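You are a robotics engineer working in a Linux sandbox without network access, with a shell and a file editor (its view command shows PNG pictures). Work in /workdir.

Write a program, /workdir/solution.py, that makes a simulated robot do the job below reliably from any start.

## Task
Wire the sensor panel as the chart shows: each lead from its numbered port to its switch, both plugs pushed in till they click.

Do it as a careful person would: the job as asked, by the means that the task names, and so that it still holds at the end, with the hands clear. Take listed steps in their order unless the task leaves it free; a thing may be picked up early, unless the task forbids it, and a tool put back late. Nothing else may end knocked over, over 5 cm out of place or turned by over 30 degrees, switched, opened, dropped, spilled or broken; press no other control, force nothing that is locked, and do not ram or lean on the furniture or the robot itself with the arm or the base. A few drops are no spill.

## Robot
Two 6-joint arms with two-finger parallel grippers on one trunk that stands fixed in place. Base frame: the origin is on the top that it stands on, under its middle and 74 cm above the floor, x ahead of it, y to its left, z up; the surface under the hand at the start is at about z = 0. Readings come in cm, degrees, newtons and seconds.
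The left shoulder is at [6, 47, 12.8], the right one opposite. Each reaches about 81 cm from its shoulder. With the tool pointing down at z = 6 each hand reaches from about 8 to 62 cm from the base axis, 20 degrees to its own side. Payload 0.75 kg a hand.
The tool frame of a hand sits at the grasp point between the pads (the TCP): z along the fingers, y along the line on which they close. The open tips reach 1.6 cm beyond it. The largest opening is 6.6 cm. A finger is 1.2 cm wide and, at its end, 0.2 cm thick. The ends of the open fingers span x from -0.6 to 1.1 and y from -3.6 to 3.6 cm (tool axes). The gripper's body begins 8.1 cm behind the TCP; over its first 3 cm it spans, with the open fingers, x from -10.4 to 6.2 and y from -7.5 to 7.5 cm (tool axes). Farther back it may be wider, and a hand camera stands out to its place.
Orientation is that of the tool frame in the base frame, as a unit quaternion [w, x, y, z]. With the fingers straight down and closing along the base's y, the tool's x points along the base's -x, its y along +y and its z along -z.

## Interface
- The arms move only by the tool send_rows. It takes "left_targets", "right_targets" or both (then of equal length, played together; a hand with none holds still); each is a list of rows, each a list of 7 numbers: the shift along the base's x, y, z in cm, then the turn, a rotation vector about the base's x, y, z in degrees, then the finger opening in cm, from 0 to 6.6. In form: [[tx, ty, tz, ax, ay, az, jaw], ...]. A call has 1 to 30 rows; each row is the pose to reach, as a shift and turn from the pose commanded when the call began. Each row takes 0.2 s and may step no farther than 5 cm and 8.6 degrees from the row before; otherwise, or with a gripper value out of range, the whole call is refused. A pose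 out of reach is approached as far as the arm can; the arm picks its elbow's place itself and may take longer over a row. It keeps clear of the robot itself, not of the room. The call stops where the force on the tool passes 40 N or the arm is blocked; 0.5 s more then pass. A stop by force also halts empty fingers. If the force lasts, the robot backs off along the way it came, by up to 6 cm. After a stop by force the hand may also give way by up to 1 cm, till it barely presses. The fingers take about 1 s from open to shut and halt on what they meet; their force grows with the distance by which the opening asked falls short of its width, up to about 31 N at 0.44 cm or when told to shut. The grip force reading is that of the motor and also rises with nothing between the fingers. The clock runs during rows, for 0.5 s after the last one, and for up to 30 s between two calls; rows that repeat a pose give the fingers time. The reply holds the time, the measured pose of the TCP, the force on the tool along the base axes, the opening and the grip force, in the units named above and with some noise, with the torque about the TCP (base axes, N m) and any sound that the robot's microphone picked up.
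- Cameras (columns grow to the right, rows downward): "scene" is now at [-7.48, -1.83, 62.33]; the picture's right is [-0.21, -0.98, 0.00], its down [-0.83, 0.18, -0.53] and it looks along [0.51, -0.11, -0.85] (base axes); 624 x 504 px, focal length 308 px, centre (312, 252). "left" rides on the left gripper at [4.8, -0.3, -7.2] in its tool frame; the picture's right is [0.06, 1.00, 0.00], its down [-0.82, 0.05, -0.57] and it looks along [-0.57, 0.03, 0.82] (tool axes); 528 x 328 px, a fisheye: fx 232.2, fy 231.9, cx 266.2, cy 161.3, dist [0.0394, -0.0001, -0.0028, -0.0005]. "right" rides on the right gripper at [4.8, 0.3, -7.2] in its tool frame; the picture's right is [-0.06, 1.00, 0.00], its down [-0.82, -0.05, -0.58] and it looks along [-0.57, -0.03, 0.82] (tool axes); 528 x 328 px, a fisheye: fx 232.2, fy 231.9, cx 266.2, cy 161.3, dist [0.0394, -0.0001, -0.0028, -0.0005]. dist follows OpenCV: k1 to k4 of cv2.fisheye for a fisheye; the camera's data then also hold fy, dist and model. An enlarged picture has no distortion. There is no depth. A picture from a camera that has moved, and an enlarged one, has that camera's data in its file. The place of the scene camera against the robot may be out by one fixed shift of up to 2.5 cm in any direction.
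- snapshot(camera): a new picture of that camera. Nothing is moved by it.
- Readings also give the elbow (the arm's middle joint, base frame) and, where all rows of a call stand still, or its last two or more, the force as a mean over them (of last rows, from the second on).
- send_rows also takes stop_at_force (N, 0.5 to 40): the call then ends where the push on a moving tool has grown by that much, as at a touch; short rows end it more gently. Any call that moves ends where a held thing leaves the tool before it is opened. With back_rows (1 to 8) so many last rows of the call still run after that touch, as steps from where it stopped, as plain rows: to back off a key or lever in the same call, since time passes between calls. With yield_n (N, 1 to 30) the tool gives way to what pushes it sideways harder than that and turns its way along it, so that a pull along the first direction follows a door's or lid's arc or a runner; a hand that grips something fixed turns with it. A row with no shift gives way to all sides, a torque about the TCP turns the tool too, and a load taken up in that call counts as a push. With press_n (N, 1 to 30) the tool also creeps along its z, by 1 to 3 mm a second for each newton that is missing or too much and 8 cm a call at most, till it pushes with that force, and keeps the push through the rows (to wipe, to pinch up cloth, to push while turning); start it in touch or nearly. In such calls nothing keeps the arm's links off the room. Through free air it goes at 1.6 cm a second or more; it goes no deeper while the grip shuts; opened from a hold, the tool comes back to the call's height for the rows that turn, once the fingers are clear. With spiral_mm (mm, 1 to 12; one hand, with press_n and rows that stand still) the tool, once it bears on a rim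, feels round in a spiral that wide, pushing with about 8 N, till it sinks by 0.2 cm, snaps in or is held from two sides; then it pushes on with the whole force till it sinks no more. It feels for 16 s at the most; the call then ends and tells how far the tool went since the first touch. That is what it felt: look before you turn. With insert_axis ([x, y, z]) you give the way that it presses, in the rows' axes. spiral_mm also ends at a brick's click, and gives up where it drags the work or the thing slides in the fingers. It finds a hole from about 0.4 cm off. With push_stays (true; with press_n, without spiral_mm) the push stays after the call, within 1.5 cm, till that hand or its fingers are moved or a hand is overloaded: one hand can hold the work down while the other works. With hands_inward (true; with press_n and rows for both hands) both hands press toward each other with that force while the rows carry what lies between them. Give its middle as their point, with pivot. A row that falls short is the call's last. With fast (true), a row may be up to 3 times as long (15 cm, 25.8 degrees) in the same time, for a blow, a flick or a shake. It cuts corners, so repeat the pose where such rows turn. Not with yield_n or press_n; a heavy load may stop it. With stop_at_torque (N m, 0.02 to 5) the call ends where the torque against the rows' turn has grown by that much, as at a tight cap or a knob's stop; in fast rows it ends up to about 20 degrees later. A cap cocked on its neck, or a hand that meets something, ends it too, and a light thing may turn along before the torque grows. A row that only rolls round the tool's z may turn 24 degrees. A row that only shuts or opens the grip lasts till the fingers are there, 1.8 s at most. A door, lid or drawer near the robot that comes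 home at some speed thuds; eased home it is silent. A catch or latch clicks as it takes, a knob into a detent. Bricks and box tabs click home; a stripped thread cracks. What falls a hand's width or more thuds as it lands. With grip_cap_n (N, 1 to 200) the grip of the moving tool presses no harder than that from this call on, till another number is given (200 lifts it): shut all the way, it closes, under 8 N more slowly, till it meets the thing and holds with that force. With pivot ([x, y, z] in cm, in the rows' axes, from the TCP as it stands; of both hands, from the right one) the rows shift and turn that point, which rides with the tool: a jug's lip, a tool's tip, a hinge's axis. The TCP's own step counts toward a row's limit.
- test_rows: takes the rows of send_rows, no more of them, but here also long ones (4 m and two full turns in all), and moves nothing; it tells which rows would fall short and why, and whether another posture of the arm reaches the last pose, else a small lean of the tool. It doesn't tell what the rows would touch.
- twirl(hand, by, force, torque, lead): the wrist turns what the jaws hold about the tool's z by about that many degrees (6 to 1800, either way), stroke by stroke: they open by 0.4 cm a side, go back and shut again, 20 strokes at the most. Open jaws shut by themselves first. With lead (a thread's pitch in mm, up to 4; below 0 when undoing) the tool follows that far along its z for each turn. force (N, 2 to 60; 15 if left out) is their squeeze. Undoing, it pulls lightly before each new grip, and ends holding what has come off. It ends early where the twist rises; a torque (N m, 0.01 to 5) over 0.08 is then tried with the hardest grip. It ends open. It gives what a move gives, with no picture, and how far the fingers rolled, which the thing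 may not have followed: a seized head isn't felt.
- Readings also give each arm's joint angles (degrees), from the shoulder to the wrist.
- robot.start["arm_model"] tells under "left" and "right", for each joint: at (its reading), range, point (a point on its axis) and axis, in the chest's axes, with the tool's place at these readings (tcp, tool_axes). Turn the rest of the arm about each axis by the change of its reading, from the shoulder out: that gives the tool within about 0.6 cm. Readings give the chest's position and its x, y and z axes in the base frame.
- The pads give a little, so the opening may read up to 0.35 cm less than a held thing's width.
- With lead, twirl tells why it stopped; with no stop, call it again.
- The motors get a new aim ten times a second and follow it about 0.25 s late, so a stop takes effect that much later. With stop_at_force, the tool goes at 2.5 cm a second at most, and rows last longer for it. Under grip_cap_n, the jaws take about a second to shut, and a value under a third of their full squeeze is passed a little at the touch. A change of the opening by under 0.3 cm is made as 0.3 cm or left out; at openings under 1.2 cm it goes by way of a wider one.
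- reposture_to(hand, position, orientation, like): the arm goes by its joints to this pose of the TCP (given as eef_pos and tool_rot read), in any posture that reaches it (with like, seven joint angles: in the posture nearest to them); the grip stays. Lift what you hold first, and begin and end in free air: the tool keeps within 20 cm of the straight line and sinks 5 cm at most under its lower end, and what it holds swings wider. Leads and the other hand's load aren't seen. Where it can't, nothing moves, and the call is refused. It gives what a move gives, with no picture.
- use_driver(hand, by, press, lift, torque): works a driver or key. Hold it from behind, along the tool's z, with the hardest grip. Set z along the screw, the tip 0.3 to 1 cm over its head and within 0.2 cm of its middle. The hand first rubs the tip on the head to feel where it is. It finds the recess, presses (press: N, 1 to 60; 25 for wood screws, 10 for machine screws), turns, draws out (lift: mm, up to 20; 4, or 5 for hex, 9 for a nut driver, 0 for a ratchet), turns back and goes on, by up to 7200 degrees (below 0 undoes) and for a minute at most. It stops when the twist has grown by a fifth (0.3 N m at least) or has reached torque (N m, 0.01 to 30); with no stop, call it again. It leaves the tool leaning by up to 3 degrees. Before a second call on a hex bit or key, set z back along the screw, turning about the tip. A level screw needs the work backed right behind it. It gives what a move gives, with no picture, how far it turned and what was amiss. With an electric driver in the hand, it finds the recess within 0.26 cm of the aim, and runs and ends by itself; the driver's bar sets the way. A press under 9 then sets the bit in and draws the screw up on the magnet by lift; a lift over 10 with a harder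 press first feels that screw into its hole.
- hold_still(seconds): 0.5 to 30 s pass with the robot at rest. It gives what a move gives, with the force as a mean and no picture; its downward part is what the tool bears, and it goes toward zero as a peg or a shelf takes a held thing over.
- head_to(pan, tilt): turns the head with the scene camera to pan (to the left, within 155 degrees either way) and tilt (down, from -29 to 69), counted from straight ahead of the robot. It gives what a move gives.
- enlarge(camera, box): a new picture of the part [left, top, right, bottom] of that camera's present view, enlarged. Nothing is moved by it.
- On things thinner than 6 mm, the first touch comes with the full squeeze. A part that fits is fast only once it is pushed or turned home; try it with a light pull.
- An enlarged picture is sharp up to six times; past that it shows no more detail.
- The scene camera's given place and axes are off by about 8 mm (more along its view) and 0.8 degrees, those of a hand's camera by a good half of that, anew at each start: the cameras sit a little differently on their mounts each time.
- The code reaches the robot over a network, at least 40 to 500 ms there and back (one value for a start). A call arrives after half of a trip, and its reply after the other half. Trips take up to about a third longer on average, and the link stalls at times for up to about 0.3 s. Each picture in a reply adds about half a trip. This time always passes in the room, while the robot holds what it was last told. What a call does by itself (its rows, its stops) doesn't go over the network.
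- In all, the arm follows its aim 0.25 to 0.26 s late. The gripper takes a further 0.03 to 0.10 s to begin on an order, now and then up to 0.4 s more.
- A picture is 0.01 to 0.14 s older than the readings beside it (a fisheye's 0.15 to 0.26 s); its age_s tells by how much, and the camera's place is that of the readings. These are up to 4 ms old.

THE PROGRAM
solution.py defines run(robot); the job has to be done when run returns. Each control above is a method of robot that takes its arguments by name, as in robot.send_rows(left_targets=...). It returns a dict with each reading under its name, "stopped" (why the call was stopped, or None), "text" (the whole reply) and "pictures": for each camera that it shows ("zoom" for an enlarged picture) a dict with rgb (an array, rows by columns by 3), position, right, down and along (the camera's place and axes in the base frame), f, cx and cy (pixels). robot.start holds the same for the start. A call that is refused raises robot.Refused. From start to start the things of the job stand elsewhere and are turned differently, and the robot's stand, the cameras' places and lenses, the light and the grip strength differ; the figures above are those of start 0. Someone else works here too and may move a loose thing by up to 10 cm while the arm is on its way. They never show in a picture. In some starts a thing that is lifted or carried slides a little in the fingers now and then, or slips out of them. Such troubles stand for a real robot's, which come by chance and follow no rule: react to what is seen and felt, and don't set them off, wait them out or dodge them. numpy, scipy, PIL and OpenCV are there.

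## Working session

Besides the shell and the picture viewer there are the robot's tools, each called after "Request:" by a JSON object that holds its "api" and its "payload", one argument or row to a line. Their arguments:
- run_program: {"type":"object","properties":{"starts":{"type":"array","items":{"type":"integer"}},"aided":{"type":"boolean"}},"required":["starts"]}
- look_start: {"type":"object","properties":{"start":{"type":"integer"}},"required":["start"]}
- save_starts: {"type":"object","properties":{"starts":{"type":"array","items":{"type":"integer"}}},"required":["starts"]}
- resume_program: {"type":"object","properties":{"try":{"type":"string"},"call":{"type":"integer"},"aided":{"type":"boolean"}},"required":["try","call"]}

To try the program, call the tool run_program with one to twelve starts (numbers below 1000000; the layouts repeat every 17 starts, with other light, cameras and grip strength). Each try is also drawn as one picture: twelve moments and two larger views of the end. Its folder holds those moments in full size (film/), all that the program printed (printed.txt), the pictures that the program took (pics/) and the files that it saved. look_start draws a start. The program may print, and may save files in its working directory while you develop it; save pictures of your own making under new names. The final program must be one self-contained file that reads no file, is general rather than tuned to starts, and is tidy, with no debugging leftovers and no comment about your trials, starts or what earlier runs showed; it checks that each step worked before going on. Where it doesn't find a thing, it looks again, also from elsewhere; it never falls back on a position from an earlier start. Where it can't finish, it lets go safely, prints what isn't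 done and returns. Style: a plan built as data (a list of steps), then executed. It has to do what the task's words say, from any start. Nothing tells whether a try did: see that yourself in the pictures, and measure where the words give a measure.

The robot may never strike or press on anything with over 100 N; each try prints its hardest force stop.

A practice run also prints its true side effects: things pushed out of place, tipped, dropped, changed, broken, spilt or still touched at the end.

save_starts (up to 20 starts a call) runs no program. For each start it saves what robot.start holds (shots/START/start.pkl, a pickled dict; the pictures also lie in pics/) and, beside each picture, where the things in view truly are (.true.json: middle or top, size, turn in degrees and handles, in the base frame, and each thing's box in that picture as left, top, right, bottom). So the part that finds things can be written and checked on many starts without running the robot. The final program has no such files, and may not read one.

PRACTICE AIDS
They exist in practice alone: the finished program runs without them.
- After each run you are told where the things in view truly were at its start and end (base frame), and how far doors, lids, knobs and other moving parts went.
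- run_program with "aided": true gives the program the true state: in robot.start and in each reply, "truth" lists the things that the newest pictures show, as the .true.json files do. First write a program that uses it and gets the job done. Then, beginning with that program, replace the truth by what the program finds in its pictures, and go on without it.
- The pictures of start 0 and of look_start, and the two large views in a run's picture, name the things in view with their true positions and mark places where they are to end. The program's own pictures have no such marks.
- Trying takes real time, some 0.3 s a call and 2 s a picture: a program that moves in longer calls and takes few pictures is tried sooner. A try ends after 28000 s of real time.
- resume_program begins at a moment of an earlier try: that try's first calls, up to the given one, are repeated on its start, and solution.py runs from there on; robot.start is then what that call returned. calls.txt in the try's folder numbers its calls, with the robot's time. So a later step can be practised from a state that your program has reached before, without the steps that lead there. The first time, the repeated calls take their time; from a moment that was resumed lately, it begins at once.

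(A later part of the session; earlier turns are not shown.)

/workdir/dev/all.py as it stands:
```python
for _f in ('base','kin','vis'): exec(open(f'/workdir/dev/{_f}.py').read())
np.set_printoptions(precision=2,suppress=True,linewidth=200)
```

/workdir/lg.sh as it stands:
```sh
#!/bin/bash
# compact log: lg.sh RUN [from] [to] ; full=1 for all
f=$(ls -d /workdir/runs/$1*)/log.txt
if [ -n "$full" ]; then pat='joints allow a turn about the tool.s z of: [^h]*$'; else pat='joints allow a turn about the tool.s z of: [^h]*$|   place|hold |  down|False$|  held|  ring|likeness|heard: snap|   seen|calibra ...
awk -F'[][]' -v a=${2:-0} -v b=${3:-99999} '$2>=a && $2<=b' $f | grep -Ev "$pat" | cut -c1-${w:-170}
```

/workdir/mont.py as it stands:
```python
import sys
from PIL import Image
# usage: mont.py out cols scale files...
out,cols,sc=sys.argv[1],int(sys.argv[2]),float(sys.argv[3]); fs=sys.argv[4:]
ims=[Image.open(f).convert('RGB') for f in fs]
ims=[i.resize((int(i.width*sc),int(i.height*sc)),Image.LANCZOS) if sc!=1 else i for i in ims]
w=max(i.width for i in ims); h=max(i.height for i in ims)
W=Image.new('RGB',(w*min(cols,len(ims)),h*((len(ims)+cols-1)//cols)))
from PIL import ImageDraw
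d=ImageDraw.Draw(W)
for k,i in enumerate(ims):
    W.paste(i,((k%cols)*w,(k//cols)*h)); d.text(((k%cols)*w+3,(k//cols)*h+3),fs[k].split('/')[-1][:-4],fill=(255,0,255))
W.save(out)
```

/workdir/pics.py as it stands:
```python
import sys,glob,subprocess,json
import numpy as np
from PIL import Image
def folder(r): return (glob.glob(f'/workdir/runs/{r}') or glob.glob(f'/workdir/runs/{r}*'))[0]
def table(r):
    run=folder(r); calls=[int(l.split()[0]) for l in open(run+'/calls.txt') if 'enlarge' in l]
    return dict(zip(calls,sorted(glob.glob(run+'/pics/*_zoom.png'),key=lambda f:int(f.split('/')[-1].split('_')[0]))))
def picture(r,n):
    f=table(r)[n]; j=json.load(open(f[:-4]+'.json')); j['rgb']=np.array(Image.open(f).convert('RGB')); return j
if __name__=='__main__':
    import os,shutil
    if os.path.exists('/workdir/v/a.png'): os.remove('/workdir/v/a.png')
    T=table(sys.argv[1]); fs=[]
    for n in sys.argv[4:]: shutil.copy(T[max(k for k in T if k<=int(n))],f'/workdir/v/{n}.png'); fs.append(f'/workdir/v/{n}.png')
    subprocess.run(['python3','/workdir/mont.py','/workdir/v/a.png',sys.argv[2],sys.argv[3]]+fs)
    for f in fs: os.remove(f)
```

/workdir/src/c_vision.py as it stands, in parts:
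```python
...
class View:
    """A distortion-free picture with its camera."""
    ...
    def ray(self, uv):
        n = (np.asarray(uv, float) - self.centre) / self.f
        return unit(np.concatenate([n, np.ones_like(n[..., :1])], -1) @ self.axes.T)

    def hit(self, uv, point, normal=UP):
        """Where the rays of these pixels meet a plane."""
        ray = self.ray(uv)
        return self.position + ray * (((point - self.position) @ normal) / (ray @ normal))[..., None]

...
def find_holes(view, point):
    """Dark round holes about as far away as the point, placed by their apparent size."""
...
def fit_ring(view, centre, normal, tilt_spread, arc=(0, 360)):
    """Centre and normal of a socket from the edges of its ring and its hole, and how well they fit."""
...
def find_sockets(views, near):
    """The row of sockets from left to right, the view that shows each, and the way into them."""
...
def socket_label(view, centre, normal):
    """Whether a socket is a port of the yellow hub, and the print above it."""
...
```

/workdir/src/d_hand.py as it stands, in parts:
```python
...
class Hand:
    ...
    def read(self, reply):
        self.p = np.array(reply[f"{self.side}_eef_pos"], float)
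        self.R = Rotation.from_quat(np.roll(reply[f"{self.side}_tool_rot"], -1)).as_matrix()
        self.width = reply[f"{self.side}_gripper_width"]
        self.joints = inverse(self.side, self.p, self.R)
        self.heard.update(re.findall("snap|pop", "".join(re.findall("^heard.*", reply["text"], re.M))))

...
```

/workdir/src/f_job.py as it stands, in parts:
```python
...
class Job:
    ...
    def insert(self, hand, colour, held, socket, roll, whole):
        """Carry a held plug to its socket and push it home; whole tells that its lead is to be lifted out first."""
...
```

```bash
cd /workdir && cat src/c_vision.py
```

```text
# ---------------------------------------------------------------- pictures

HUES = {"orange": 25, "yellow": 52, "green": 129, "blue": 217, "purple": 277}
WOODY = ("orange", "yellow")


class View:
    """A distortion-free picture with its camera."""

    def __init__(self, picture, shift=0.0):
        self.rgb = picture["rgb"]
        self.f = float(picture["f"])
        self.centre = np.array([picture["cx"], picture["cy"]], float) - 0.5
        self.position = np.array(picture["position"], float) + shift
        axes = np.array([picture["right"], picture["down"], picture["along"]], float).T
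        self.axes = Rotation.from_matrix(axes).as_matrix()
        self.size = np.array(self.rgb.shape[1::-1])
        self.smooth = cv2.GaussianBlur(self.rgb.astype(np.float32), (0, 0), 0.8)
        self.hsv = cv2.cvtColor(self.smooth / 255, cv2.COLOR_RGB2HSV)

    def pixel(self, points):
        local = (np.asarray(points) - self.position) @ self.axes
        return self.centre + self.f * local[..., :2] / np.maximum(local[..., 2:], 0.1)

    def ray(self, uv):
        n = (np.asarray(uv, float) - self.centre) / self.f
        return unit(np.concatenate([n, np.ones_like(n[..., :1])], -1) @ self.axes.T)

    def hit(self, uv, point, normal=UP):
        """Where the rays of these pixels meet a plane."""
        ray = self.ray(uv)
        return self.position + ray * (((point - self.position) @ normal) / (ray @ normal))[..., None]

    def scale(self, points):
        """Pixels to the cm at these points."""
        return self.f / ((np.asarray(points) - self.position) @ self.axes[:, 2])

    def inside(self, uv, margin=2):
        return np.all((uv > margin) & (uv < self.size - 1 - margin), -1)

    def mask(self, colour):
        hue, saturation, value = np.moveaxis(self.hsv, -1, 0)
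        spread, least = 28, 0.3
        if colour in WOODY:
            wood = np.median(np.r_[0.35, saturation[(np.abs(hue - 35) < 10) & (saturation < 0.5) & (value > 0.3)]])
            spread, least = 12, np.clip(wood + 0.22, 0.47, 0.58) - 0.018 * np.clip(hue - 49, 0, 9)
        return (np.abs(wrap(hue - HUES[colour])) < spread) & (saturation > least) & (value > 0.13)


def sample(image, uv):
    """The image at an array of sub-pixel places."""
    flat = np.asarray(uv, np.float32).reshape(-1, 2)
    grid = np.concatenate([flat, np.zeros((-len(flat) % 512, 2), np.float32)]).reshape(-1, 512, 2)
    out = cv2.remap(image, grid, None, cv2.INTER_LINEAR, borderMode=cv2.BORDER_REPLICATE)
    return out.reshape((-1,) + image.shape[2:])[:len(flat)].reshape(uv.shape[:-1] + image.shape[2:])


def disc(diameter):
    return cv2.getStructuringElement(cv2.MORPH_ELLIPSE, (int(diameter) | 1,) * 2)


def depth_in(mask):
    return cv2.distanceTransform(mask.astype(np.uint8), cv2.DIST_L2, 5)


def distance_field(mask):
    """A function from pixels to their signed distance from the mask's border."""
    field = np.where(mask, 0.5 - depth_in(mask), depth_in(~mask) - 0.5).astype(np.float32)
    field = cv2.GaussianBlur(np.clip(field, -999, 999), (0, 0), 0.8)
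    return lambda uv: ndimage.map_coordinates(field, uv.T[::-1], order=1, mode="nearest")


def find_edges(view, points, tangents, reach):
    """For each model point: its pixel, the normal there, and the offset and strength of the strongest edge along it."""
    uv = view.pixel(points)
    along = unit(view.pixel(points + 0.01 * tangents) - uv)
    normal = along[:, ::-1] * [1, -1]
    t = np.arange(-reach, reach + 0.01, 0.5)
    line = uv[:, None] + t[:, None] * normal[:, None]
    profile = sum(sample(view.smooth, line + k * along[:, None]) for k in (-1, 0, 1)) / 3
    slope = np.linalg.norm(profile[:, 2:] - profile[:, :-2], axis=-1)
    best = np.clip(np.argmax(slope * np.exp(-0.5 * (t[1:-1] / reach) ** 2), 1), 1, slope.shape[1] - 2)
    a, b, c = (slope[np.arange(len(uv)), best + k] for k in (-1, 0, 1))
    return uv, normal, t[best + 1] + 0.5 * np.clip(0.5 * (a - c) / np.minimum(a - 2 * b + c, -1e-6), -1, 1), b


def fit_edges(view, model, x, reaches, contrast, spread=np.inf):
    """Change x till the points of model(x) lie on edges of the picture; gives x and how well they do, from 0 to 1."""
    prior = np.ones(len(x)) / np.square(spread)
    for reach in reaches:
        uv, normal, miss, strength = find_edges(view, *model(x), reach)
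        weight = np.clip(strength / contrast, 0, 1) * view.inside(uv)
        J = np.stack([np.sum((view.pixel(model(x + k)[0]) - uv) * normal, 1) / 1e-4 for k in 1e-4 * np.eye(len(x))], 1)
        step = np.zeros(len(x))
        for _ in range(5):
            w = weight / (1 + ((miss - J @ step) / max(reach / 6, 0.5)) ** 2)
            step = np.linalg.solve(J.T @ (w[:, None] * J) + np.diag(prior + 1), J.T @ (w * miss) - prior * x)
        x, miss = x + step, miss - J @ step
    return x, float(np.mean(weight / (1 + (miss / 0.6) ** 2)))


def fit_fingers(view, p, R, width):
    """The shift of a hand's camera, in tool axes, that puts the fingers where the picture shows them."""
    a, b, c = np.array([[0.8, 0, 1.6], [-0.22, 0, 1.6], [-0.59, 0, -0.4]])
    edge = np.r_[np.linspace(a, b, 10)[1:-1], np.linspace(b, c, 15)[1:]]
    along = np.r_[[unit(b - a)] * 8, [unit(c - b)] * 14]
    points = np.r_[edge + [0, width / 2, 0], edge - [0, width / 2, 0]]
    grey = view.smooth.max(-1)
    dark, light = np.percentile(grey, [4, 70])
    distance = distance_field(grey < dark + 0.45 * (light - dark))

    def model(x):
        return p + (points - x) @ R.T, np.r_[along, along] @ R.T

    shift = np.zeros(3)
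    for pixels in (20, 5, 1):
        shift = least_squares(lambda x: np.r_[distance(view.pixel(model(x)[0])), x], shift, loss="cauchy", f_scale=pixels).x
    return fit_edges(view, model, shift, (3, 2), 8)


# ---------------------------------------------------------------- plugs

# Along a plug, from the joint of its coloured body and its metal collar.
RADIUS, BODY, CONE, COLLAR, TIP, GRIP = 0.7, 2.43, 0.965, 1.12, 2.22, -1.3
OUTLINE = 999


@dataclass
class Plug:
    origin: np.ndarray
    axis: np.ndarray
    score: float = 0.0

    def at(self, s):
        return self.origin + np.multiply.outer(s, self.axis)


def plug_edges(held):
    """Rows of (bounds the colour, place along the axis, radius, angle from the camera's side)."""
    span = np.linspace
    near, far = span(-60, 60, 13), np.r_[span(95, 122, 5), span(-122, -95, 5)]
    side = np.r_[span(-2.35, -2.05, 4), span(-0.25, -0.1, 2)] if held else span(-2.35, -0.15, 12)
    t = span(0.35, 0.9, 6)
    cone = -BODY - t * CONE, 0.508 - 0.178 * t
    parts = [(1, side, RADIUS, OUTLINE), (1, side, RADIUS, -OUTLINE), (1, *cone, OUTLINE), (1, *cone, -OUTLINE),
             (1, 0, 0.687, span(-70, 70, 21)), (1, 0.068 - BODY, RADIUS, far),
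             (1, -BODY - CONE, 0.33, np.r_[span(100, 118, 3), span(-118, -100, 3)]),
             (0, 0.068 - BODY, RADIUS, near), (0, -BODY, 0.665, near), (0, -BODY, 0.508, near),
             (0, -BODY - CONE, 0.33, near[::2]), (0, 0.994, 0.74, near), (0, 2.1, 0.383, span(-55, 55, 9))]
    return np.vstack([np.column_stack(np.broadcast_arrays(*part)) for part in parts])


def plug_points(camera, plug, edges):
    """The model's edge points and their tangents, as seen from the camera."""
    _, s, radius, angle = edges.T
    toward = camera - plug.origin
    toward = toward - (toward @ plug.axis) * plug.axis
    limb = np.abs(angle) == OUTLINE
    a = np.where(limb, np.sign(angle) * np.arccos(np.minimum(radius / length(toward), 1)), np.radians(angle))
    out = np.outer(np.cos(a), unit(toward)) + np.outer(np.sin(a), np.cross(plug.axis, unit(toward)))
    return plug.at(s) + radius[:, None] * out, np.where(limb[:, None], plug.axis, np.cross(plug.axis, out))


def fit_plug(view, colour, guess, held=False):
    """A plug's pose from a close view: first by its colour's border, then by all its edges."""
    edges = plug_edges(held)
    border = edges[:, 0] > 0
    mask, saturation = view.mask(colour), view.hsv[..., 1]
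    if colour in WOODY and mask.any():
        mask &= saturation > 0.8 * np.median(saturation[mask])
    distance = distance_field(mask)
    left, above = across(guess.axis)

    def pose(x, score=0.0):
        return Plug(guess.origin + x[:3], unit(guess.axis + x[3] * left + x[4] * above), score)

    def model(x):
        return plug_points(view.position, pose(x), edges)

    def off_border(x):
        uv = view.pixel(model(x)[0][border])
        return np.r_[distance(uv) * view.inside(uv), x[4] / np.radians(10), 0.3 * x[:3]]

    def refined(x, reaches):
        return pose(*fit_edges(view, model, x, reaches, np.where(border, 8, 4)))

    coarse = np.zeros(5)
    for cm in (0.3, 0.08, 0):
        coarse = least_squares(off_border, coarse, loss="cauchy", f_scale=max(cm * view.scale(guess.origin), 1),
                               x_scale=[1, 1, 1, 0.3, 0.3], max_nfev=25).x
    fits = [refined(coarse + [0, 0, 0, 0, tilt], (3, 2, 2)) for tilt in np.radians([0, -2, 2, -4, 4])]
    fits += [refined(start, (10, 6, 3, 2, 2)) for start in (coarse, np.zeros(5))]
    return max(fits, key=lambda plug: plug.score)


def lying_plugs(view, colour, allowed, height=RADIUS):
    """Plugs of a colour that lie level where allowed(points) holds, best first."""
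    mask = view.mask(colour)
    thick = depth_in(mask)
    v, u = np.nonzero(thick > 1)
    seeds = view.hit(np.c_[u, v], height * UP)
    seeds = seeds[(thick[v, u] > 0.36 * view.scale(seeds)) & (view.scale(seeds) > 0) & allowed(seeds)]
    if not len(seeds):
        return []
    seeds = seeds[np.unique(np.round(seeds[:, :2] / 0.3), axis=0, return_index=True)[1]]
    seeds = seeds[::len(seeds) // 400 + 1]
    paint = cv2.GaussianBlur(mask.astype(np.float32), (0, 0), 0.6)
    metal = np.clip((0.45 - view.hsv[..., 1]) / 0.3, 0, 1).astype(np.float32) * (1 - paint)
    # Probes: along the axis, beside it, toward the camera, weight of colour, weight of metal.
    probes = np.array([(s, side, 0, 1, 0) for s in (-2.3, -1.8, -1.3, -0.8, -0.3) for side in (-0.48, 0, 0.48)]
                      + [(s, side, 0, -1, 0) for s in (-3.2, -2.2, -1.2, -0.2) for side in (-0.98, 0.98)]
                      + [(s, 0, 0, 1, 0) for s in (-2.8, -3.2, -3.7, -4.2)]
                      + [(s, side, 0.6, -1.5, 0.7) for s in (0.25, 0.8) for side in (-0.4, 0, 0.4)]
                      + [(1.6, 0, 0.35, -2, 0.5), (-0.2, 0, 0.7, 2, 0)])

    def score(middles, headings):
        axis = level(headings)
        side = unit(np.cross(axis, view.position - middles))
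        points = (middles[:, None] + (probes[:, :1] - GRIP) * axis[:, None] + probes[:, 1:2] * side[:, None]
                  + probes[:, 2:3] * np.cross(side, axis)[:, None])
        uv = view.pixel(points)
        total = sample(paint, uv) @ probes[:, 3] + sample(metal, uv) @ probes[:, 4]
        return total / np.maximum(probes[:, 3:], 0).sum() * view.inside(uv[:, 7])

    headings = np.arange(-180, 180, 15.0)
    scores = score(np.repeat(seeds, len(headings), 0), np.tile(headings, len(seeds))).reshape(len(seeds), -1)
    steps = np.array(list(product((-1, 0, 1), repeat=3)))
    plugs = []
    while len(plugs) < 4 and scores.max() > 0.3:
        i, j = np.unravel_index(np.argmax(scores), scores.shape)
        middle, heading = seeds[i], headings[j]
        for size in (0.2, 0.15, 0.1, 0.05):
            middles, turned = middle + steps * [size, size, 0], heading + 35 * size * steps[:, 2]
            near = score(middles, turned)
            best = near > near.max() - 0.01
            middle, heading = middles[best].mean(0), turned[best].mean()
        plugs.append(Plug(middle - GRIP * level(heading), level(heading), float(near.max())))
        scores[np.linalg.norm(seeds - seeds[i], axis=1) < 2.2] = 0
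    return sorted(plugs, key=lambda plug: -plug.score)


# ---------------------------------------------------------------- sockets

RING, HOLE, SOCKET_HEIGHT = 0.9365, 0.44, 5.0


def find_holes(view, point):
    """Dark round holes about as far away as the point, placed by their apparent size."""
    scale = view.scale(point)
    grey = view.smooth.max(-1)
    around = cv2.morphologyEx(grey, cv2.MORPH_CLOSE, disc(1.3 * scale))
    holes = []
    for share in (0.35, 0.5, 0.65):
        dark = (grey < share * around).astype(np.uint8)
        for contour in cv2.findContours(dark, cv2.RETR_EXTERNAL, cv2.CHAIN_APPROX_NONE)[0]:
            if len(contour) < 10:
                continue
            centre, sides, _ = cv2.fitEllipse(contour)
            small, large = sorted(sides)
            if (0.5 < large / (2 * HOLE * scale) < 1.5 and small > 0.4 * large
                    and abs(cv2.contourArea(contour) / (np.pi * small * large / 4) - 1) < 0.08
                    and all(length(centre - view.pixel(other)) > large / 2 for other in holes)):
                holes.append(view.position + view.ray(centre) * view.f * 2 * HOLE / large)
    return np.reshape(holes, (-1, 3))


def ringed(view, centres, normal):
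    """Whether a grey ring lies round each of these places on the panel's face."""
    left, above = across(normal)
    a = np.radians(np.arange(0, 360, 20))[:, None]
    uv = view.pixel(centres[:, None] + 0.7 * (np.cos(a) * left + np.sin(a) * above))
    colours = sample(view.smooth, uv)
    hole = sample(view.smooth, view.pixel(centres)).max(-1)[:, None]
    pale = (colours.min(-1) > 0.55 * colours.max(-1)) & (colours.max(-1) > 1.3 * hole)
    return pale.mean(1) > 0.75


def fit_ring(view, centre, normal, tilt_spread, arc=(0, 360)):
    """Centre and normal of a socket from the edges of its ring and its hole, and how well they fit."""
    left, above = across(normal)
    outer, inner = np.arange(*arc, 5.0), np.arange(*arc, 10.0)
    a = np.radians(np.r_[outer, inner])[:, None]
    radius = np.repeat([RING, HOLE], [len(outer), len(inner)])[:, None]

    def facing(x):
        return unit(normal + x[3] * left + x[4] * above)

    def model(x):
        u, v = across(facing(x))
        return centre + x[:3] + radius * (np.cos(a) * u + np.sin(a) * v), np.cos(a) * v - np.sin(a) * u

    reaches = [max(cm * view.scale(centre), 2.5) for cm in (0.2, 0.12, 0.06, 0)]
    x, score = fit_edges(view, model, np.zeros(5), reaches, 4, [1, 1, 1, *np.radians([tilt_spread] * 2)])
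    return centre + x[:3], facing(x), score


def row_shift(view, sockets, normal, near):
    """How far a close view shows the row of sockets from where it was thought to be, told by their spacing."""
    left = across(normal)[0]
    rings = [fit_ring(view, hole, normal, 3) for hole in find_holes(view, near)]
    seen = np.reshape([centre for centre, _, score in rings if score > 0.45 and abs(centre[2] - SOCKET_HEIGHT) < 1.8], (-1, 3))
    offsets = seen[:, None] - sockets
    ways = []
    for shift in offsets.reshape(-1, 3):
        fitting = np.abs((offsets - shift) @ left) < 0.8
        if fitting.sum() > 1:
            shift = np.median(offsets[fitting], 0)
            ways.append((3 * (len(seen) - fitting.sum()) + (length(shift) / 2.5) ** 2 / 2, shift.tolist()))
    note("  row", len(seen), len(rings), sorted({(round(float(w[0]), 1), *np.round(w[1], 1).tolist()) for w in ways})[:2])
    if not ways or length(min(ways)[1]) > 6:
        raise Trouble("the sockets aren't where they were expected")
    return np.array(min(ways)[1])


def find_sockets(views, near):
    """The row of sockets from left to right, the view that shows each, and the way into them."""
    found = []
    for view in views:
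        centres = view.hit(view.pixel(find_holes(view, near)), SOCKET_HEIGHT * UP)
        if len(centres):
            found += [(c, view) for c in centres[ringed(view, centres, level(0))]]
    points = np.reshape([c for c, _ in found], (-1, 3))
    rows = [np.abs((points - a) @ across(unit(b - a))[0]) < 0.4
            for a, b in product(points, points) if b[1] - a[1] > 15]
    if not rows:
        raise Trouble("no row of sockets in view")
    row = max(rows, key=np.sum)
    sockets = []
    for centre, view in sorted((f for f, ok in zip(found, row) if ok), key=lambda f: -f[0][1]):
        whole = view.inside(view.pixel(centre + box_corners([0, -3, 0], [0, 3, 4]))).all()
        if whole and not (sockets and length(centre - sockets[-1][0]) < 1.5):
            sockets.append((centre, view))
    slope = np.polyfit(points[row, 1], points[row, 0], 1)[0]
    return sockets, unit([1, -slope, 0])


# ---------------------------------------------------------------- reading

def glyph(patch, framed=False):
    """The print on a plain patch, cut to its bounds, at a few slants; compared by dot product."""
    ink = np.linalg.norm(patch - np.median(patch, (0, 1)), axis=-1)
    ink = np.clip(ink / np.percentile(ink, 97), 0, 1).astype(np.float32)
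    labels = ndimage.label(ink > 0.55)[0]
    rows, columns = ink.shape
    middle = np.intersect1d(labels[int(0.4 * rows):int(0.6 * rows)], labels[:, int(0.1 * columns):int(0.9 * columns)])
    rim = np.r_[0, labels[:, 0], labels[:, -1], np.union1d(labels[:2], labels[-2:]) * framed]
    v, u = np.nonzero(np.isin(labels, np.setdiff1d(middle, rim)))
    if len(v) < 10:
        raise Trouble("a label can't be read")
    forms = []
    for slant in (-0.12, -0.06, 0, 0.06, 0.12):
        upright = u - slant * v
        x, y = np.meshgrid(np.linspace(upright.min(), upright.max(), 64), np.linspace(v.min(), v.max(), 24))
        form = cv2.GaussianBlur(sample(ink, np.stack([x + slant * y, y], -1)), (0, 0), 1.2).ravel()
        forms.append(unit(form - form.mean()))
    return np.array(forms)


def socket_label(view, centre, normal):
    """Whether a socket is a port of the yellow hub, and the print above it."""
    left = across(normal)[0]

    def patch(half_width):
        u, v = np.meshgrid(np.arange(half_width, -half_width, -0.04), np.arange(3.8, 1.05, -0.04))
        return view.pixel(centre + u[..., None] * left + v[..., None] * UP)

    port = sample(view.mask("yellow").astype(np.float32), patch(1.4)).mean() > 0.5
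    return port, glyph(sample(view.rgb.astype(np.float32), patch(1.4 if port else 2.7)), framed=not port)


def plates(view, mask, scale, least_width, most_width):
    """Printed rectangles in a mask from top to bottom, each as (middle pixel, glyph)."""
    out = []
    whole = cv2.morphologyEx(mask.astype(np.uint8), cv2.MORPH_CLOSE, np.ones((1, int(0.8 * scale) | 1)))
    for contour in cv2.findContours(whole, cv2.RETR_LIST, cv2.CHAIN_APPROX_SIMPLE)[0]:
        if not 8 < cv2.contourArea(contour) / scale ** 2 < 150:
            continue
        filled = cv2.drawContours(np.zeros(mask.shape, np.uint8), [contour], 0, 1, -1)
        v, u = np.nonzero(cv2.morphologyEx(filled, cv2.MORPH_OPEN, np.ones((int(2.6 * scale) | 1, 3))))
        if not len(v) or mask[v, u].mean() < 0.5:
            continue
        corners = np.array([(u[k], v[k]) for k in (np.argmin(u + v), np.argmax(u - v), np.argmax(u + v), np.argmin(u - v))], np.float32)
        if not least_width < length(corners[1] - corners[0]) / scale < most_width or np.ptp(v) > 7.5 * scale:
            continue
        frame = np.float32([[-1, -1], [120, -1], [120, 60], [-1, 60]])
        patch = cv2.warpPerspective(view.rgb.astype(np.float32), cv2.getPerspectiveTransform(corners, frame), (120, 60))
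        out.append((corners.mean(0), patch))
    return sorted(out, key=lambda plate: plate[0][1])


def read_chart(view, near):
    """The chart's rows as (colour, port's glyph, switch's glyph)."""
    scale = view.scale(near)
    masks = {colour: view.mask(colour).astype(np.float32) for colour in HUES}
    grey = view.smooth.max(-1)
    dark = (grey < 0.62 * cv2.morphologyEx(grey, cv2.MORPH_CLOSE, np.ones((int(7 * scale), 1)))) & (view.hsv[..., 1] < 0.5)
    ports, switches = plates(view, masks["yellow"] > 0, scale, 3, 8), plates(view, dark, scale, 7, 14)
    rows = []
    for colour, mask in masks.items():
        band = cv2.dilate(mask, np.ones((int(2.4 * scale) | 1, 1)))
        lines = [(sample(band, np.linspace(a[0], b[0], 40)[7:30]).mean(), a[1], b[1])
                 for a, b in product(ports, switches) if b[0][0] - a[0][0] > 15 * scale]
        share, port, switch = max(lines, key=lambda line: line[0], default=(0, None, None))
        if share > 0.7:
            rows.append((colour, glyph(port), glyph(switch)))
    if not rows or len(rows) < min(len(ports), len(switches)):
        raise Trouble("the chart can't be read")
    return rows


def match_labels(printed, labels):
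    """For each printed glyph the key of the label that looks like it."""
    keys = list(labels)
    if len(keys) < len(printed):
        raise Trouble("not all sockets were found")
    likeness = np.array([[(forms @ labels[key].T).max() for key in keys] for forms in printed])
    rows, columns = linear_sum_assignment(-likeness)
    note('likeness', np.sort(likeness, 1)[:, -2:].ravel())
    by_elimination = int(len(keys) == len(printed) > 1)
    if np.sort(likeness[rows, columns])[by_elimination] < 0.5:
        raise Trouble("the chart's labels don't match the panel's")
    return [keys[c] for c in columns]
```

```bash
cd /workdir && full=1 ./lg.sh 025_start8 59 70 | cut -c1-200;  full=1 ./lg.sh 025_start8 | grep -E "rings|insert|!!" | cut -c1-170 | head -80; python3 pics.py 025_start8 3 0.6 12 17 66 68 70 98
```

```text
[59]    held [-0.89  0.08  1.65] [-0.88 -0.01  0.47] 0.78 w 1.29
[59] insert purple 9 right 0
[65]    place [0.31 0.24 0.2 ] [ 0.3  -0.34  0.08] sag [-0.07  0.08 -0.07 -0.13 -0.36  0.08]
[66]    held [-0.89  0.03  1.65] [-0.89 -0.01  0.46] 0.79 w 1.29
[66]    rings [([0.73, -1.63, -0.09], 0.68)]
[67]    place [-0.02 -0.08 -0.01] [ 0.25 -0.34 -0.17] sag [ 0.18  0.33 -0.42  0.05  0.15 -0.14]
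[68]    held [-0.85 -0.    1.66] [-0.88 -0.01  0.47] 0.77 w 1.29
[68]    rings [([0.81, -1.73, -0.11], 0.9)]
[69]    place [0.03 0.1  0.07] [-0.5  -0.    0.47] sag [-0.27  0.2  -0.15  0.46 -0.31 -0.22]
[70]    held [-0.87  0.01  1.64] [-0.88 -0.01  0.47] 0.78 w 1.29
[70]    rings []
[70] !! the socket isn't where it was expected
[59] insert purple 9 right 0
[66]    rings [([0.73, -1.63, -0.09], 0.68)]
[68]    rings [([0.81, -1.73, -0.11], 0.9)]
[70]    rings []
[70] !! the socket isn't where it was expected
[89] insert purple 9 right 0
[96]    rings [([0.91, -1.78, -0.05], 0.78)]
[98]    rings [([0.84, -1.86, -0.07], 0.9)]
[100]    rings []
[100] !! the socket isn't where it was expected
[121] insert purple 9 right 0
[128]    rings [([0.85, -1.63, -0.06], 0.78)]
[130]    rings [([0.76, -1.75, -0.1], 0.9)]
[132]    rings [([2.34, -4.72, -11.95], 0.38)]
[132] !! the socket isn't where it was expected
[153] insert purple 9 right 0
[160]    rings [([0.78, -1.69, -0.12], 0.73), ([6.44, -5.06, -15.79], 0.33)]
[162]    rings [([0.76, -1.73, -0.16], 0.9)]
[164]    rings []
[164] !! the socket isn't where it was expected
[185] insert purple 9 right 0
[192]    rings [([0.7, -1.65, -0.1], 0.69), ([-4.53, -2.7, -6.91], 0.21)]
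[194]    rings [([0.75, -1.78, -0.1], 0.89)]
[196]    rings []
[196] !! the socket isn't where it was expected
[217] insert purple 9 right 0
[224]    rings [([0.76, -1.7, -0.11], 0.67)]
[226]    rings [([0.77, -1.76, -0.13], 0.9)]
[228]    rings []
[228] !! the socket isn't where it was expected
[249] insert purple 9 right 0
[256]    rings [([0.89, -1.81, -0.08], 0.71)]
[258]    rings [([0.89, -1.86, -0.11], 0.9)]
[260]    rings []
[260] !! the socket isn't where it was expected
[279] insert purple 5 right 0
[286]    rings [([0.13, -0.41, -0.19], 0.9)]
[317] insert green 7 right 0
[325]    rings [([0.28, -0.79, -0.35], 0.87)]
[358] insert green 3 right 0
[362]    rings [([0.05, -0.27, -0.09], 0.87)]
[393] insert blue 8 right 0
[401]    rings [([0.61, -1.22, -0.24], 0.9)]
[433] insert blue 6 right 0
[437]    rings [([0.24, -0.54, -0.27], 0.89)]
[470] insert orange 1 left 0
[478]    rings [([-0.38, -0.25, 0.18], 0.86), ([9.49, -1.89, 1.78], 0.24)]
[510] insert orange 2 left 0
[514]    rings [([-0.22, -0.55, 0.14], 0.77)]
[552] insert yellow 0 left 0
[558]    rings [([-0.46, -0.05, 0.21], 0.88)]
[594] insert yellow 4 left -8
[598]    rings [([-0.25, -0.78, 0.09], 0.73)]
[637] insert purple 9 right 0
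[641]    rings [([0.78, -1.63, -0.14], 0.71)]
[643]    rings [([0.76, -1.7, -0.13], 0.89)]
[645]    rings []
[645] !! the socket isn't where it was expected
[664] insert purple 9 right 0
[668]    rings [([0.99, -1.81, -0.14], 0.66)]
[670]    rings [([0.86, -1.85, -0.13], 0.9)]
[672]    rings []
[672] !! the socket isn't where it was expected
[691] insert purple 9 right 0
[695]    rings [([0.9, -1.82, -0.1], 0.7)]
[697]    rings [([0.86, -1.9, -0.11], 0.9)]
[699]    rings []
[699] !! the socket isn't where it was expected
[738] !! the right arm fell short
[750] !! the right arm fell short
[773] !! stopped in row 1 (right hand): the force on the tool passed its limit at 40 N (the readings are from after the stop); the commanded pose is now the measured one
[787] !! the right arm fell short
[802] !! the right arm fell short
[841] insert purple 9 right -8
[845]    rings [([0.64, -1.38, -0.34], 0.74)]
[877] !! stopped in row 4 (right hand): the held thing left the tool; the commanded pose is now the measured one
[894] insert purple 5 right 0
[898]    rings [([-0.01, -0.36, -0.32], 0.89)]
```

View /workdir/v/a.png

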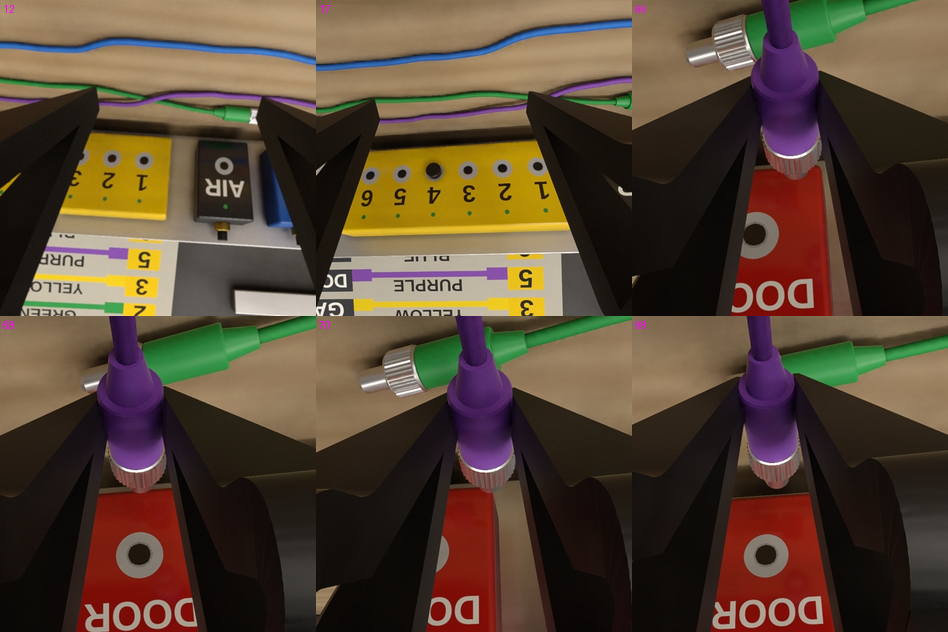

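```bash
cd /workdir && full=1 ./lg.sh 025_start8 752 900 | grep -v "push \|seat\|ring\|place" | cut -c1-190 | head -80; echo; full=1 ./lg.sh 025_start9 | grep -B22 -A12 '!!' | cut -c1-190
```

```text
[752] == plug_in purple 9 6
[756] survey {'p': [(14, -36, -61, 0.99)]}
[757]    ** ["right hand would fall short: row 26 (row 26: the arm would meet the robot's body; short by 7.4 cm and 0.0 degrees; another posture of the arm reaches the la
[758]    ** ["right hand would fall short: row 26 (row 26: the arm would meet the robot's body; short by 7.9 cm and 0.0 degrees; no clear posture reaches the last pose fr
[760] tug purple [ 13.67 -35.52   0.7 ] 7 [ 10.72 -29.28   0.7 ] -69 right 10 28 0
[760]    to [  8.92 -22.86   2.64] 21.6
[767]    hold [ 0.   -1.3   2.95]
[773]    ** ['stopped in row 1 (right hand): the force on the tool passed its limit at 40 N (the readings are from after the stop); the commanded pose is now the measured
[773] !! stopped in row 1 (right hand): the force on the tool passed its limit at 40 N (the readings are from after the stop); the commanded pose is now the measured one
[777] == plug_in purple 9 7
[781] survey {'p': [(13, -35, -59, 0.99)]}
[782]    ** ["right hand would fall short: row 26 (row 26: the arm would meet the robot's body; short by 7.2 cm and 0.0 degrees; another posture of the arm reaches the la
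[783] pick purple right -20 35 -8 9.7 gap 25.7
[786]    seen [ 14.02 -37.99   0.88] -55 0 1.0 0.84 shift [-0.15 -1.51  0.  ]
[787]    ** ["right hand out of reach, approached as far as the arm can: row 1 (row 1: the arm would meet the robot's body; short by 0.4 cm and 0.0 degrees)"]
[787] !! the right arm fell short
[789] == survey 0
[791] survey {'p': [(13, -35, -59, 0.99)]}
[794] == plug_in purple 9 0
[796] survey {'p': [(13, -35, -59, 0.99)]}
[797]    ** ["right hand would fall short: row 26 (row 26: the arm would meet the robot's body; short by 7.6 cm and 0.0 degrees; another posture of the arm reaches the la
[798] pick purple right -20 35 -8 9.8 gap 25.6
[801]    seen [ 13.99 -38.     0.88] -56 0 1.0 0.84 shift [-0.19 -1.49  0.  ]
[802]    ** ["right hand out of reach, approached as far as the arm can: row 2 (row 2: the arm would meet the robot's body; short by 1.1 cm and 1.0 degrees)"]
[802] !! the right arm fell short
[804] == plug_in purple 9 1
[806] survey {'p': [(13, -35, -59, 0.99)]}
[807]    ** ["right hand would fall short: row 26 (row 26: the arm would meet the robot's body; short by 7.4 cm and 0.0 degrees; another posture of the arm reaches the la
[809] tug purple [ 13.45 -35.41   0.7 ] 7 [ 10.4  -29.28   0.7 ] -67 right 0 28 -8
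[809]    to [  9.05 -20.74   2.74] 20.6
[816]    hold [ 0.  -1.3  2.7]
[822]    shut 0.27 [0.64 0.33 0.04]
[826] == plug_in purple 9 2
[829] survey {'p': [(7, -31, -83, 1.0)]}
[830] pick purple right 20 35 -8 3.1 gap 32.2
[834]    seen [  6.33 -33.29   0.92] -80 -1 1.0 0.84 shift [-0.8  -1.23  0.  ]
[836]    seen [  6.2  -33.35   0.82] -80 -1 0.82
[836]    hold [ 0.   -1.3   3.26]
[838]    down [-0.06 -0.02  0.08] z 1.95
[839]    shut 1.28 [-0.06 -0.04  0.06]
[841]    held [-0.82  0.14  2.01] [-0.82 -0.01  0.57] 0.67 w 1.28
[841] insert purple 9 right -8
[845]    held [-0.8  -0.01  2.02] [-0.83 -0.01  0.56] 0.72 w 1.28
[847]    held [-0.78  0.    2.  ] [-0.83 -0.01  0.56] 0.7 w 1.28
[849]    held [-0.78  0.03  2.  ] [-0.83 -0.01  0.56] 0.69 w 1.28
[851]    held [-0.75  0.02  1.98] [-0.82 -0.01  0.57] 0.69 w 1.28
[853]    held [-0.75  0.03  2.01] [-0.83 -0.01  0.56] 0.7 w 1.28
[860]    ** ['heard: snap']
[864] == plug_in purple 5 0
[867] survey {}
[868] pick purple right -10 28 -8 6.8 gap 2.4
[871]    seen [ 38.05 -14.1    5.67] 3 3 0.87 0.82 shift [-0.2  -1.02  0.  ]
[873]    seen [ 37.95 -14.18   5.51] 3 3 0.81
[873]    hold [ 0.83 -1.8   2.35]
[875]    down [-0.02  0.08  0.17] z 6.63
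[876]    shut 1.34 [-0.08  0.28  0.08]
[877]    ** ['stopped in row 4 (right hand): the held thing left the tool; the commanded pose is now the measured one']
[877] !! stopped in row 4 (right hand): the held thing left the tool; the commanded pose is now the measured one
[880] == plug_in purple 5 1
[882] survey {}
[883] pick purple right -10 28 -8 6.8 gap 2.4
[886]    seen [ 37.9  -14.12   5.66] 4 4 0.83 0.8 shift [-0.34 -1.07  0.  ]
[888]    seen [ 37.74 -14.25   5.46] 5 4 0.81
[888]    hold [ 0.88 -1.8   2.35]
[890]    down [-0.03  0.02  0.14] z 6.51
[891]    shut 1.34 [-0.15  0.33  0.16]
[892]    ** ['heard: pop']
[894]    held [-1.1   0.12  2.43] [-0.81  0.04  0.59] 0.58 w 1.31
[894] insert purple 5 right 0
[898]    held [-1.11  0.11  2.44] [-0.8   0.04  0.59] 0.59 w 1.31
[900]    held [-1.15  0.11  2.41] [-0.81  0.04  0.59] 0.58 w 1.31

[356]    ring [33.79  8.1   5.11] 0.5 -2.3 0.8 miss 0.34 [0.   0.02 0.07]
[357]    place [-0.13  0.07 -0.04] [-0.08 -0.    0.18] sag [-0.05  0.11 -1.08 -0.25  0.57  0.17]
[358]    held [-1.6   0.05  2.21] [-0.88  0.02  0.47] 0.68 w 1.28
[358]    ring [33.78  8.17  5.11] 0.5 -2.3 0.74 miss 0.41 [ 0.   -0.08  0.06]
[359]    place [-0.08 -0.03 -0.06] [ 0.02 -0.   -0.26] sag [ 0.    0.11 -1.15 -0.27  0.66  0.13]
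[360]    held [-1.6   0.05  2.21] [-0.88  0.01  0.47] 0.67 w 1.28
[360]    ring [33.82  8.16  5.08] 0.5 -2.3 0.78 miss 0.42 [0.   0.05 0.05]
[362]    push 2 [ 0.08 -0.01 -0.04] [-0.    0.11 -0.15] False
[363]    push 4 [ 0.24 -0.   -0.03] [ 0.02 -0.   -0.26] False
[364]    push 6 [ 0.5   0.01 -0.01] [ 0.3  -0.48  0.04] False
[365]    push 8 [ 0.58 -0.    0.  ] [ 0.3  -0.48  0.04] False
[366]    ** ['heard: snap']
[366]    push 10 [1.05 0.06 0.02] [ 0.38 -0.48 -0.3 ] True
[370] == plug_in yellow 0 0
[373] survey {'y': [(2, -17, -108, 1.0), (9, 30, 88, 0.99)]}
[374] tug yellow [ 8.55 29.83  0.7 ] 7 [ 8.32 22.88  0.7 ] -96 left -10 22 0
[374]    to [27.01 31.05  2.63] 0.7
[378]    place [-0.11  0.06 -0.04] [0.2  0.12 0.08] sag [-0.8   0.19 -0.    1.56 -1.92 -1.72]
[380]    place [ 0.06  0.17 -0.06] [ 0.11  0.02 -0.06] sag [-1.18  0.31 -0.23  1.73 -2.05 -2.28]
[381]    hold [ 0.   -1.3   2.95]
[382]    place [ 0.12 -0.07  0.12] [-0.28 -0.4   0.04] sag [-1.17  0.44 -0.21  1.48 -1.95 -2.09]
[386]    ** ['stopped in row 1 (left hand): the force on the tool passed its limit at 40 N (the readings are from after the stop); the commanded pose is now the measured 
[386] !! stopped in row 1 (left hand): the force on the tool passed its limit at 40 N (the readings are from after the stop); the commanded pose is now the measured one
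[390] == plug_in yellow 0 1
[392] survey {'y': [(2, -17, -106, 1.0), (10, 30, 80, 0.99)]}
[393] pick yellow left -10 28 8 1.2 gap 23.3
[396]    seen [10.68 29.8   0.96] 81 -2 1.0 0.84 shift [ 0.68 -1.25  0.  ]
[397]    place [-0.21 -0.05  0.04] [-0.1   0.19  0.24] sag [-0.   -1.83  0.65  0.26 -0.77  0.1 ]
[398]    seen [10.72 29.85  0.85] 81 -2 0.83
[398]    hold [ 0.   -1.3   2.95]
[399]    place [0.06 0.03 0.04] [ 0.18 -0.07  0.05] sag [-0.04 -1.85  0.69  0.21 -0.87  0.11]
[400]    down [ 0.12 -0.01  0.16] z 2.09
[401]    shut 1.29 [0.09 0.01 0.14]
[403]    held [-0.9   0.03  1.87] [-0.88  0.    0.47] 0.72 w 1.29
[403] insert yellow 0 left 0
```

```bash
cd /workdir && cat src/all.py src/dev.py && cat > dev/t_lab.py <<'E'
import sys,re,glob; sys.path.insert(0,'/workdir')
exec(open('/workdir/src/all.py').read())
import pics
def note(*a): pass
for run in sorted(glob.glob('/workdir/runs/02[345]_*')):
    r=run.split('/')[-1]; log=open(run+'/log.txt').read()
    n=int(re.search(r'\[(\d+)\] wiring',log)[1])
    m=re.search(r'wiring .*\[([-\d. ]+)\]',log); s0=np.array(m[1].split(),float)
    views=[View(pics.picture(r,k)) for k in (n-2,n-1)]
    found,normal=find_sockets(views,s0+[0,-25,2])
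    labels=[socket_label(v,c,normal) for c,v in found]; S=np.array([c for c,_ in found])
    out=[]
    ks=[int(k) for k in re.findall(r'\[(\d+)\]   row',log)][:2]
    ks2=[int(k) for k in re.findall(r'\[(\d+)\]    rings',log)]
    for k in ks+ks2[:12]:
        v=View(pics.picture(r,k))
        near=v.hit(v.size/2,S[0],normal) if k in ks else v.position+v.ray(v.size/2*[1,1.3])*13
        row=[]
        for h in find_holes(v,near):
            c,f,sc=fit_ring(v,h,normal,3)
            if sc<0.45 or abs(c[2]-5)>2: continue
            try: port,g=socket_label(v,c,normal)
            except Trouble: row.append('X'); continue
            L=np.array([(g@l.T).max() if p==port else 0 for p,l in labels]); o=np.argsort(-L)
            row.append(f"{o[0]}({L[o[0]]:.2f}/{L[o[1]]:.2f} dy{c[1]-S[o[0],1]:.1f})")
        out.append(('M ' if k in ks else '')+' '.join(row))
    print(r,' | '.join(out))
E
python3 dev/t_lab.py
```

```text
import sys; sys.path.insert(0,'/workdir')
import glob as _g
for _f in sorted(_g.glob('/workdir/src/[a-z]_*.py'))+['/workdir/src/dev.py']: exec(compile(open(_f).read(),_f,'exec'))
import pickle, glob, json
np.set_printoptions(precision=2,suppress=True,linewidth=200)
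def draw(view,pts,col=(255,0,255),im=None,k=1):
    if im is None: im=cv2.resize(view.rgb,None,fx=k,fy=k,interpolation=cv2.INTER_CUBIC)
    for p in np.reshape(pts,(-1,2)): cv2.circle(im,tuple(np.round(((p+.5)*k-.5)*8).astype(int).tolist()),10,col,-1,cv2.LINE_AA,3)
    return im
def save(n,im): cv2.imwrite(n,np.ascontiguousarray(im[...,::-1]))
LAST=[]
def note(*a): LAST.append(a)
023_start0 M 1(0.99/0.15 dy-0.6) 2(1.00/0.61 dy-0.6) | M 5(0.98/0.73 dy-1.2) 4(0.99/0.64 dy-1.0) 3(0.98/0.64 dy-1.0) 2(0.99/0.59 dy-1.1) | 1(0.35/0.19 dy-35.0) | 3(0.60/0.39 dy-1.1) | X | 2(0.81/0.38 dy-0.8) | X | 5(0.59/0.49 dy-1.3) | X | 6(0.52/0.46 dy-1.4) | X | 4(0.54/0.40 dy-1.0)
024_start1 M 2(0.99/0.55 dy1.1) 3(0.98/0.61 dy1.1) 5(0.98/0.73 dy1.1) 4(0.98/0.59 dy1.2) | M 7(0.77/0.18 dy1.4) 6(0.98/0.73 dy1.4) | X | 2(0.86/0.34 dy1.0) | 9(0.62/0.29 dy0.8) | 6(0.55/0.52 dy4.8) | 1(0.16/0.01 dy-32.3) | 2(0.51/0.50 dy-2.3) | 8(0.52/0.38 dy1.0) | 6(0.53/0.44 dy1.4) | 8(0.35/0.21 dy50.1) | 4(0.52/0.47 dy1.0) | 9(0.49/0.24 dy0.8)
024_start2 M 0(0.65/0.25 dy3.4) 1(0.99/0.17 dy3.5) | M 5(0.98/0.69 dy3.6) 4(0.98/0.66 dy3.5) 3(0.98/0.64 dy3.5) 2(0.99/0.57 dy3.4) | 1(0.37/0.21 dy-30.6) | 3(0.97/0.61 dy3.3) | 0(0.39/0.32 dy-46.1) | 6(0.97/0.74 dy3.2) | 9(0.20/0.17 dy2.6) | 5(0.97/0.72 dy3.3) | X | 2(0.84/0.37 dy3.0) | X | 4(0.52/0.47 dy3.1)
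024_start3 M 2(0.98/0.59 dy-1.1) 3(0.99/0.68 dy-1.0) 4(0.98/0.63 dy-1.0) | M 6(0.97/0.78 dy-1.9) 5(0.99/0.79 dy-1.9) 4(0.99/0.64 dy-2.1) | 9(0.32/0.21 dy-2.1) | 6(0.49/0.43 dy1.4) | X | 2(0.82/0.40 dy-0.9) | 1(0.46/0.21 dy-35.9) | 3(0.51/0.51 dy-0.9) | 0(0.25/0.14 dy-51.2) | 6(0.48/0.33 dy-2.0) | 8(0.39/0.20 dy48.6) | 5(0.55/0.53 dy5.7)
024_start4 M 2(0.99/0.66 dy-0.9) 3(0.96/0.61 dy-0.9) 4(0.98/0.62 dy-0.8) | M 6(0.97/0.74 dy-0.8) 5(0.96/0.76 dy-0.9) 4(0.98/0.64 dy-1.1) | X | 2(0.76/0.45 dy-1.0) | 1(0.27/0.20 dy-34.9) | 2(0.64/0.38 dy-4.4) | 9(0.81/0.26 dy-0.7) | 5(0.95/0.75 dy-1.0) | 7(0.09/0.08 dy41.0) | 4(0.97/0.59 dy-1.2) | 8(0.27/0.14 dy-0.8) | 6(0.42/0.33 dy-0.9) | 9(0.27/0.20 dy6.8) | 9(0.26/0.19 dy6.8)
025_start10 M 1(0.35/0.15 dy-2.8) 2(0.99/0.59 dy-2.6) 3(0.99/0.60 dy-2.6) 4(0.98/0.61 dy-2.5) | M 6(0.98/0.75 dy-2.9) 5(0.97/0.76 dy-3.0) 4(0.99/0.62 dy-3.2) | 1(0.17/0.05 dy-37.0) | 2(0.63/0.54 dy-6.3) | 8(0.07/0.05 dy-10.2) | 6(0.51/0.49 dy0.6) | 1(0.79/0.12 dy-2.5) | 2(0.98/0.56 dy-2.4) | 1(0.20/0.19 dy-44.5) | 6(0.58/0.39 dy-2.9) | 0(0.42/0.17 dy-2.6) | 4(0.98/0.61 dy-2.3)
025_start5 M 3(0.99/0.68 dy2.1) 4(0.98/0.61 dy2.1) 5(0.96/0.82 dy2.0) 6(0.99/0.80 dy1.9) | M 7(0.94/0.17 dy-1.7) 6(0.98/0.76 dy-1.4) 5(0.96/0.82 dy-1.4)
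025_start6 M 3(0.98/0.62 dy-0.3) 4(0.98/0.61 dy-0.2) 5(0.98/0.77 dy-0.1) 6(0.99/0.79 dy0.0) | M 7(0.67/0.17 dy1.3) 6(0.98/0.77 dy1.2) | 1(0.22/0.18 dy-34.0) | 3(0.96/0.61 dy-0.1) | 1(0.97/0.18 dy-0.2) | 2(0.97/0.53 dy0.0) | 0(0.20/0.04 dy-55.6) | 6(0.42/0.36 dy4.7) | 8(0.61/0.29 dy1.3) | 6(0.48/0.32 dy1.3) | 0(0.96/0.31 dy-0.0) | 4(0.98/0.61 dy0.0)
025_start7 M 1(0.99/0.20 dy1.2) 2(0.99/0.58 dy1.2) 3(0.99/0.64 dy1.3) | M 5(0.96/0.76 dy1.3) 3(0.98/0.61 dy1.3) 4(0.99/0.67 dy1.3) 2(0.98/0.60 dy1.3) | 9(0.72/0.24 dy0.7) | 5(0.50/0.45 dy1.2) | 7(0.31/0.26 dy0.9) | 2(0.50/0.38 dy-1.9) | 1(0.22/0.17 dy1.4) | 2(0.98/0.58 dy1.3) | 0(0.37/0.31 dy-47.8) | 6(0.45/0.38 dy1.1) | 0(0.84/0.25 dy1.6) | 4(0.97/0.63 dy1.3)
025_start8 M 1(0.94/0.16 dy2.6) 2(0.99/0.59 dy2.3) 3(0.99/0.62 dy2.2) | M 6(0.96/0.75 dy1.2) 5(0.98/0.77 dy1.2) 4(0.98/0.64 dy1.3) 3(0.99/0.61 dy1.3) 2(0.99/0.58 dy1.4) | 9(0.84/0.24 dy-0.3) | 9(0.13/0.08 dy-0.4) |  | 9(0.70/0.22 dy-0.4) | 9(0.93/0.23 dy-0.5) |  | 9(0.86/0.20 dy-0.3) | 9(0.93/0.23 dy-0.4) |  | 9(0.61/0.31 dy-0.4) | 9(0.89/0.26 dy-0.4) | 
025_start9 M 2(0.98/0.54 dy-1.0) 3(0.99/0.66 dy-0.9) 4(0.97/0.66 dy-0.8) | M 5(0.97/0.74 dy-0.1) 6(0.96/0.76 dy-0.0) | 1(0.09/0.07 dy-49.3) | 6(0.53/0.50 dy2.7) | 7(0.25/0.20 dy-0.1) | 3(0.97/0.64 dy-0.4) | 9(0.15/0.14 dy7.7) | 6(0.95/0.75 dy-0.1) | X | 2(0.84/0.30 dy-0.8) | X | 5(0.53/0.53 dy6.1)
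```

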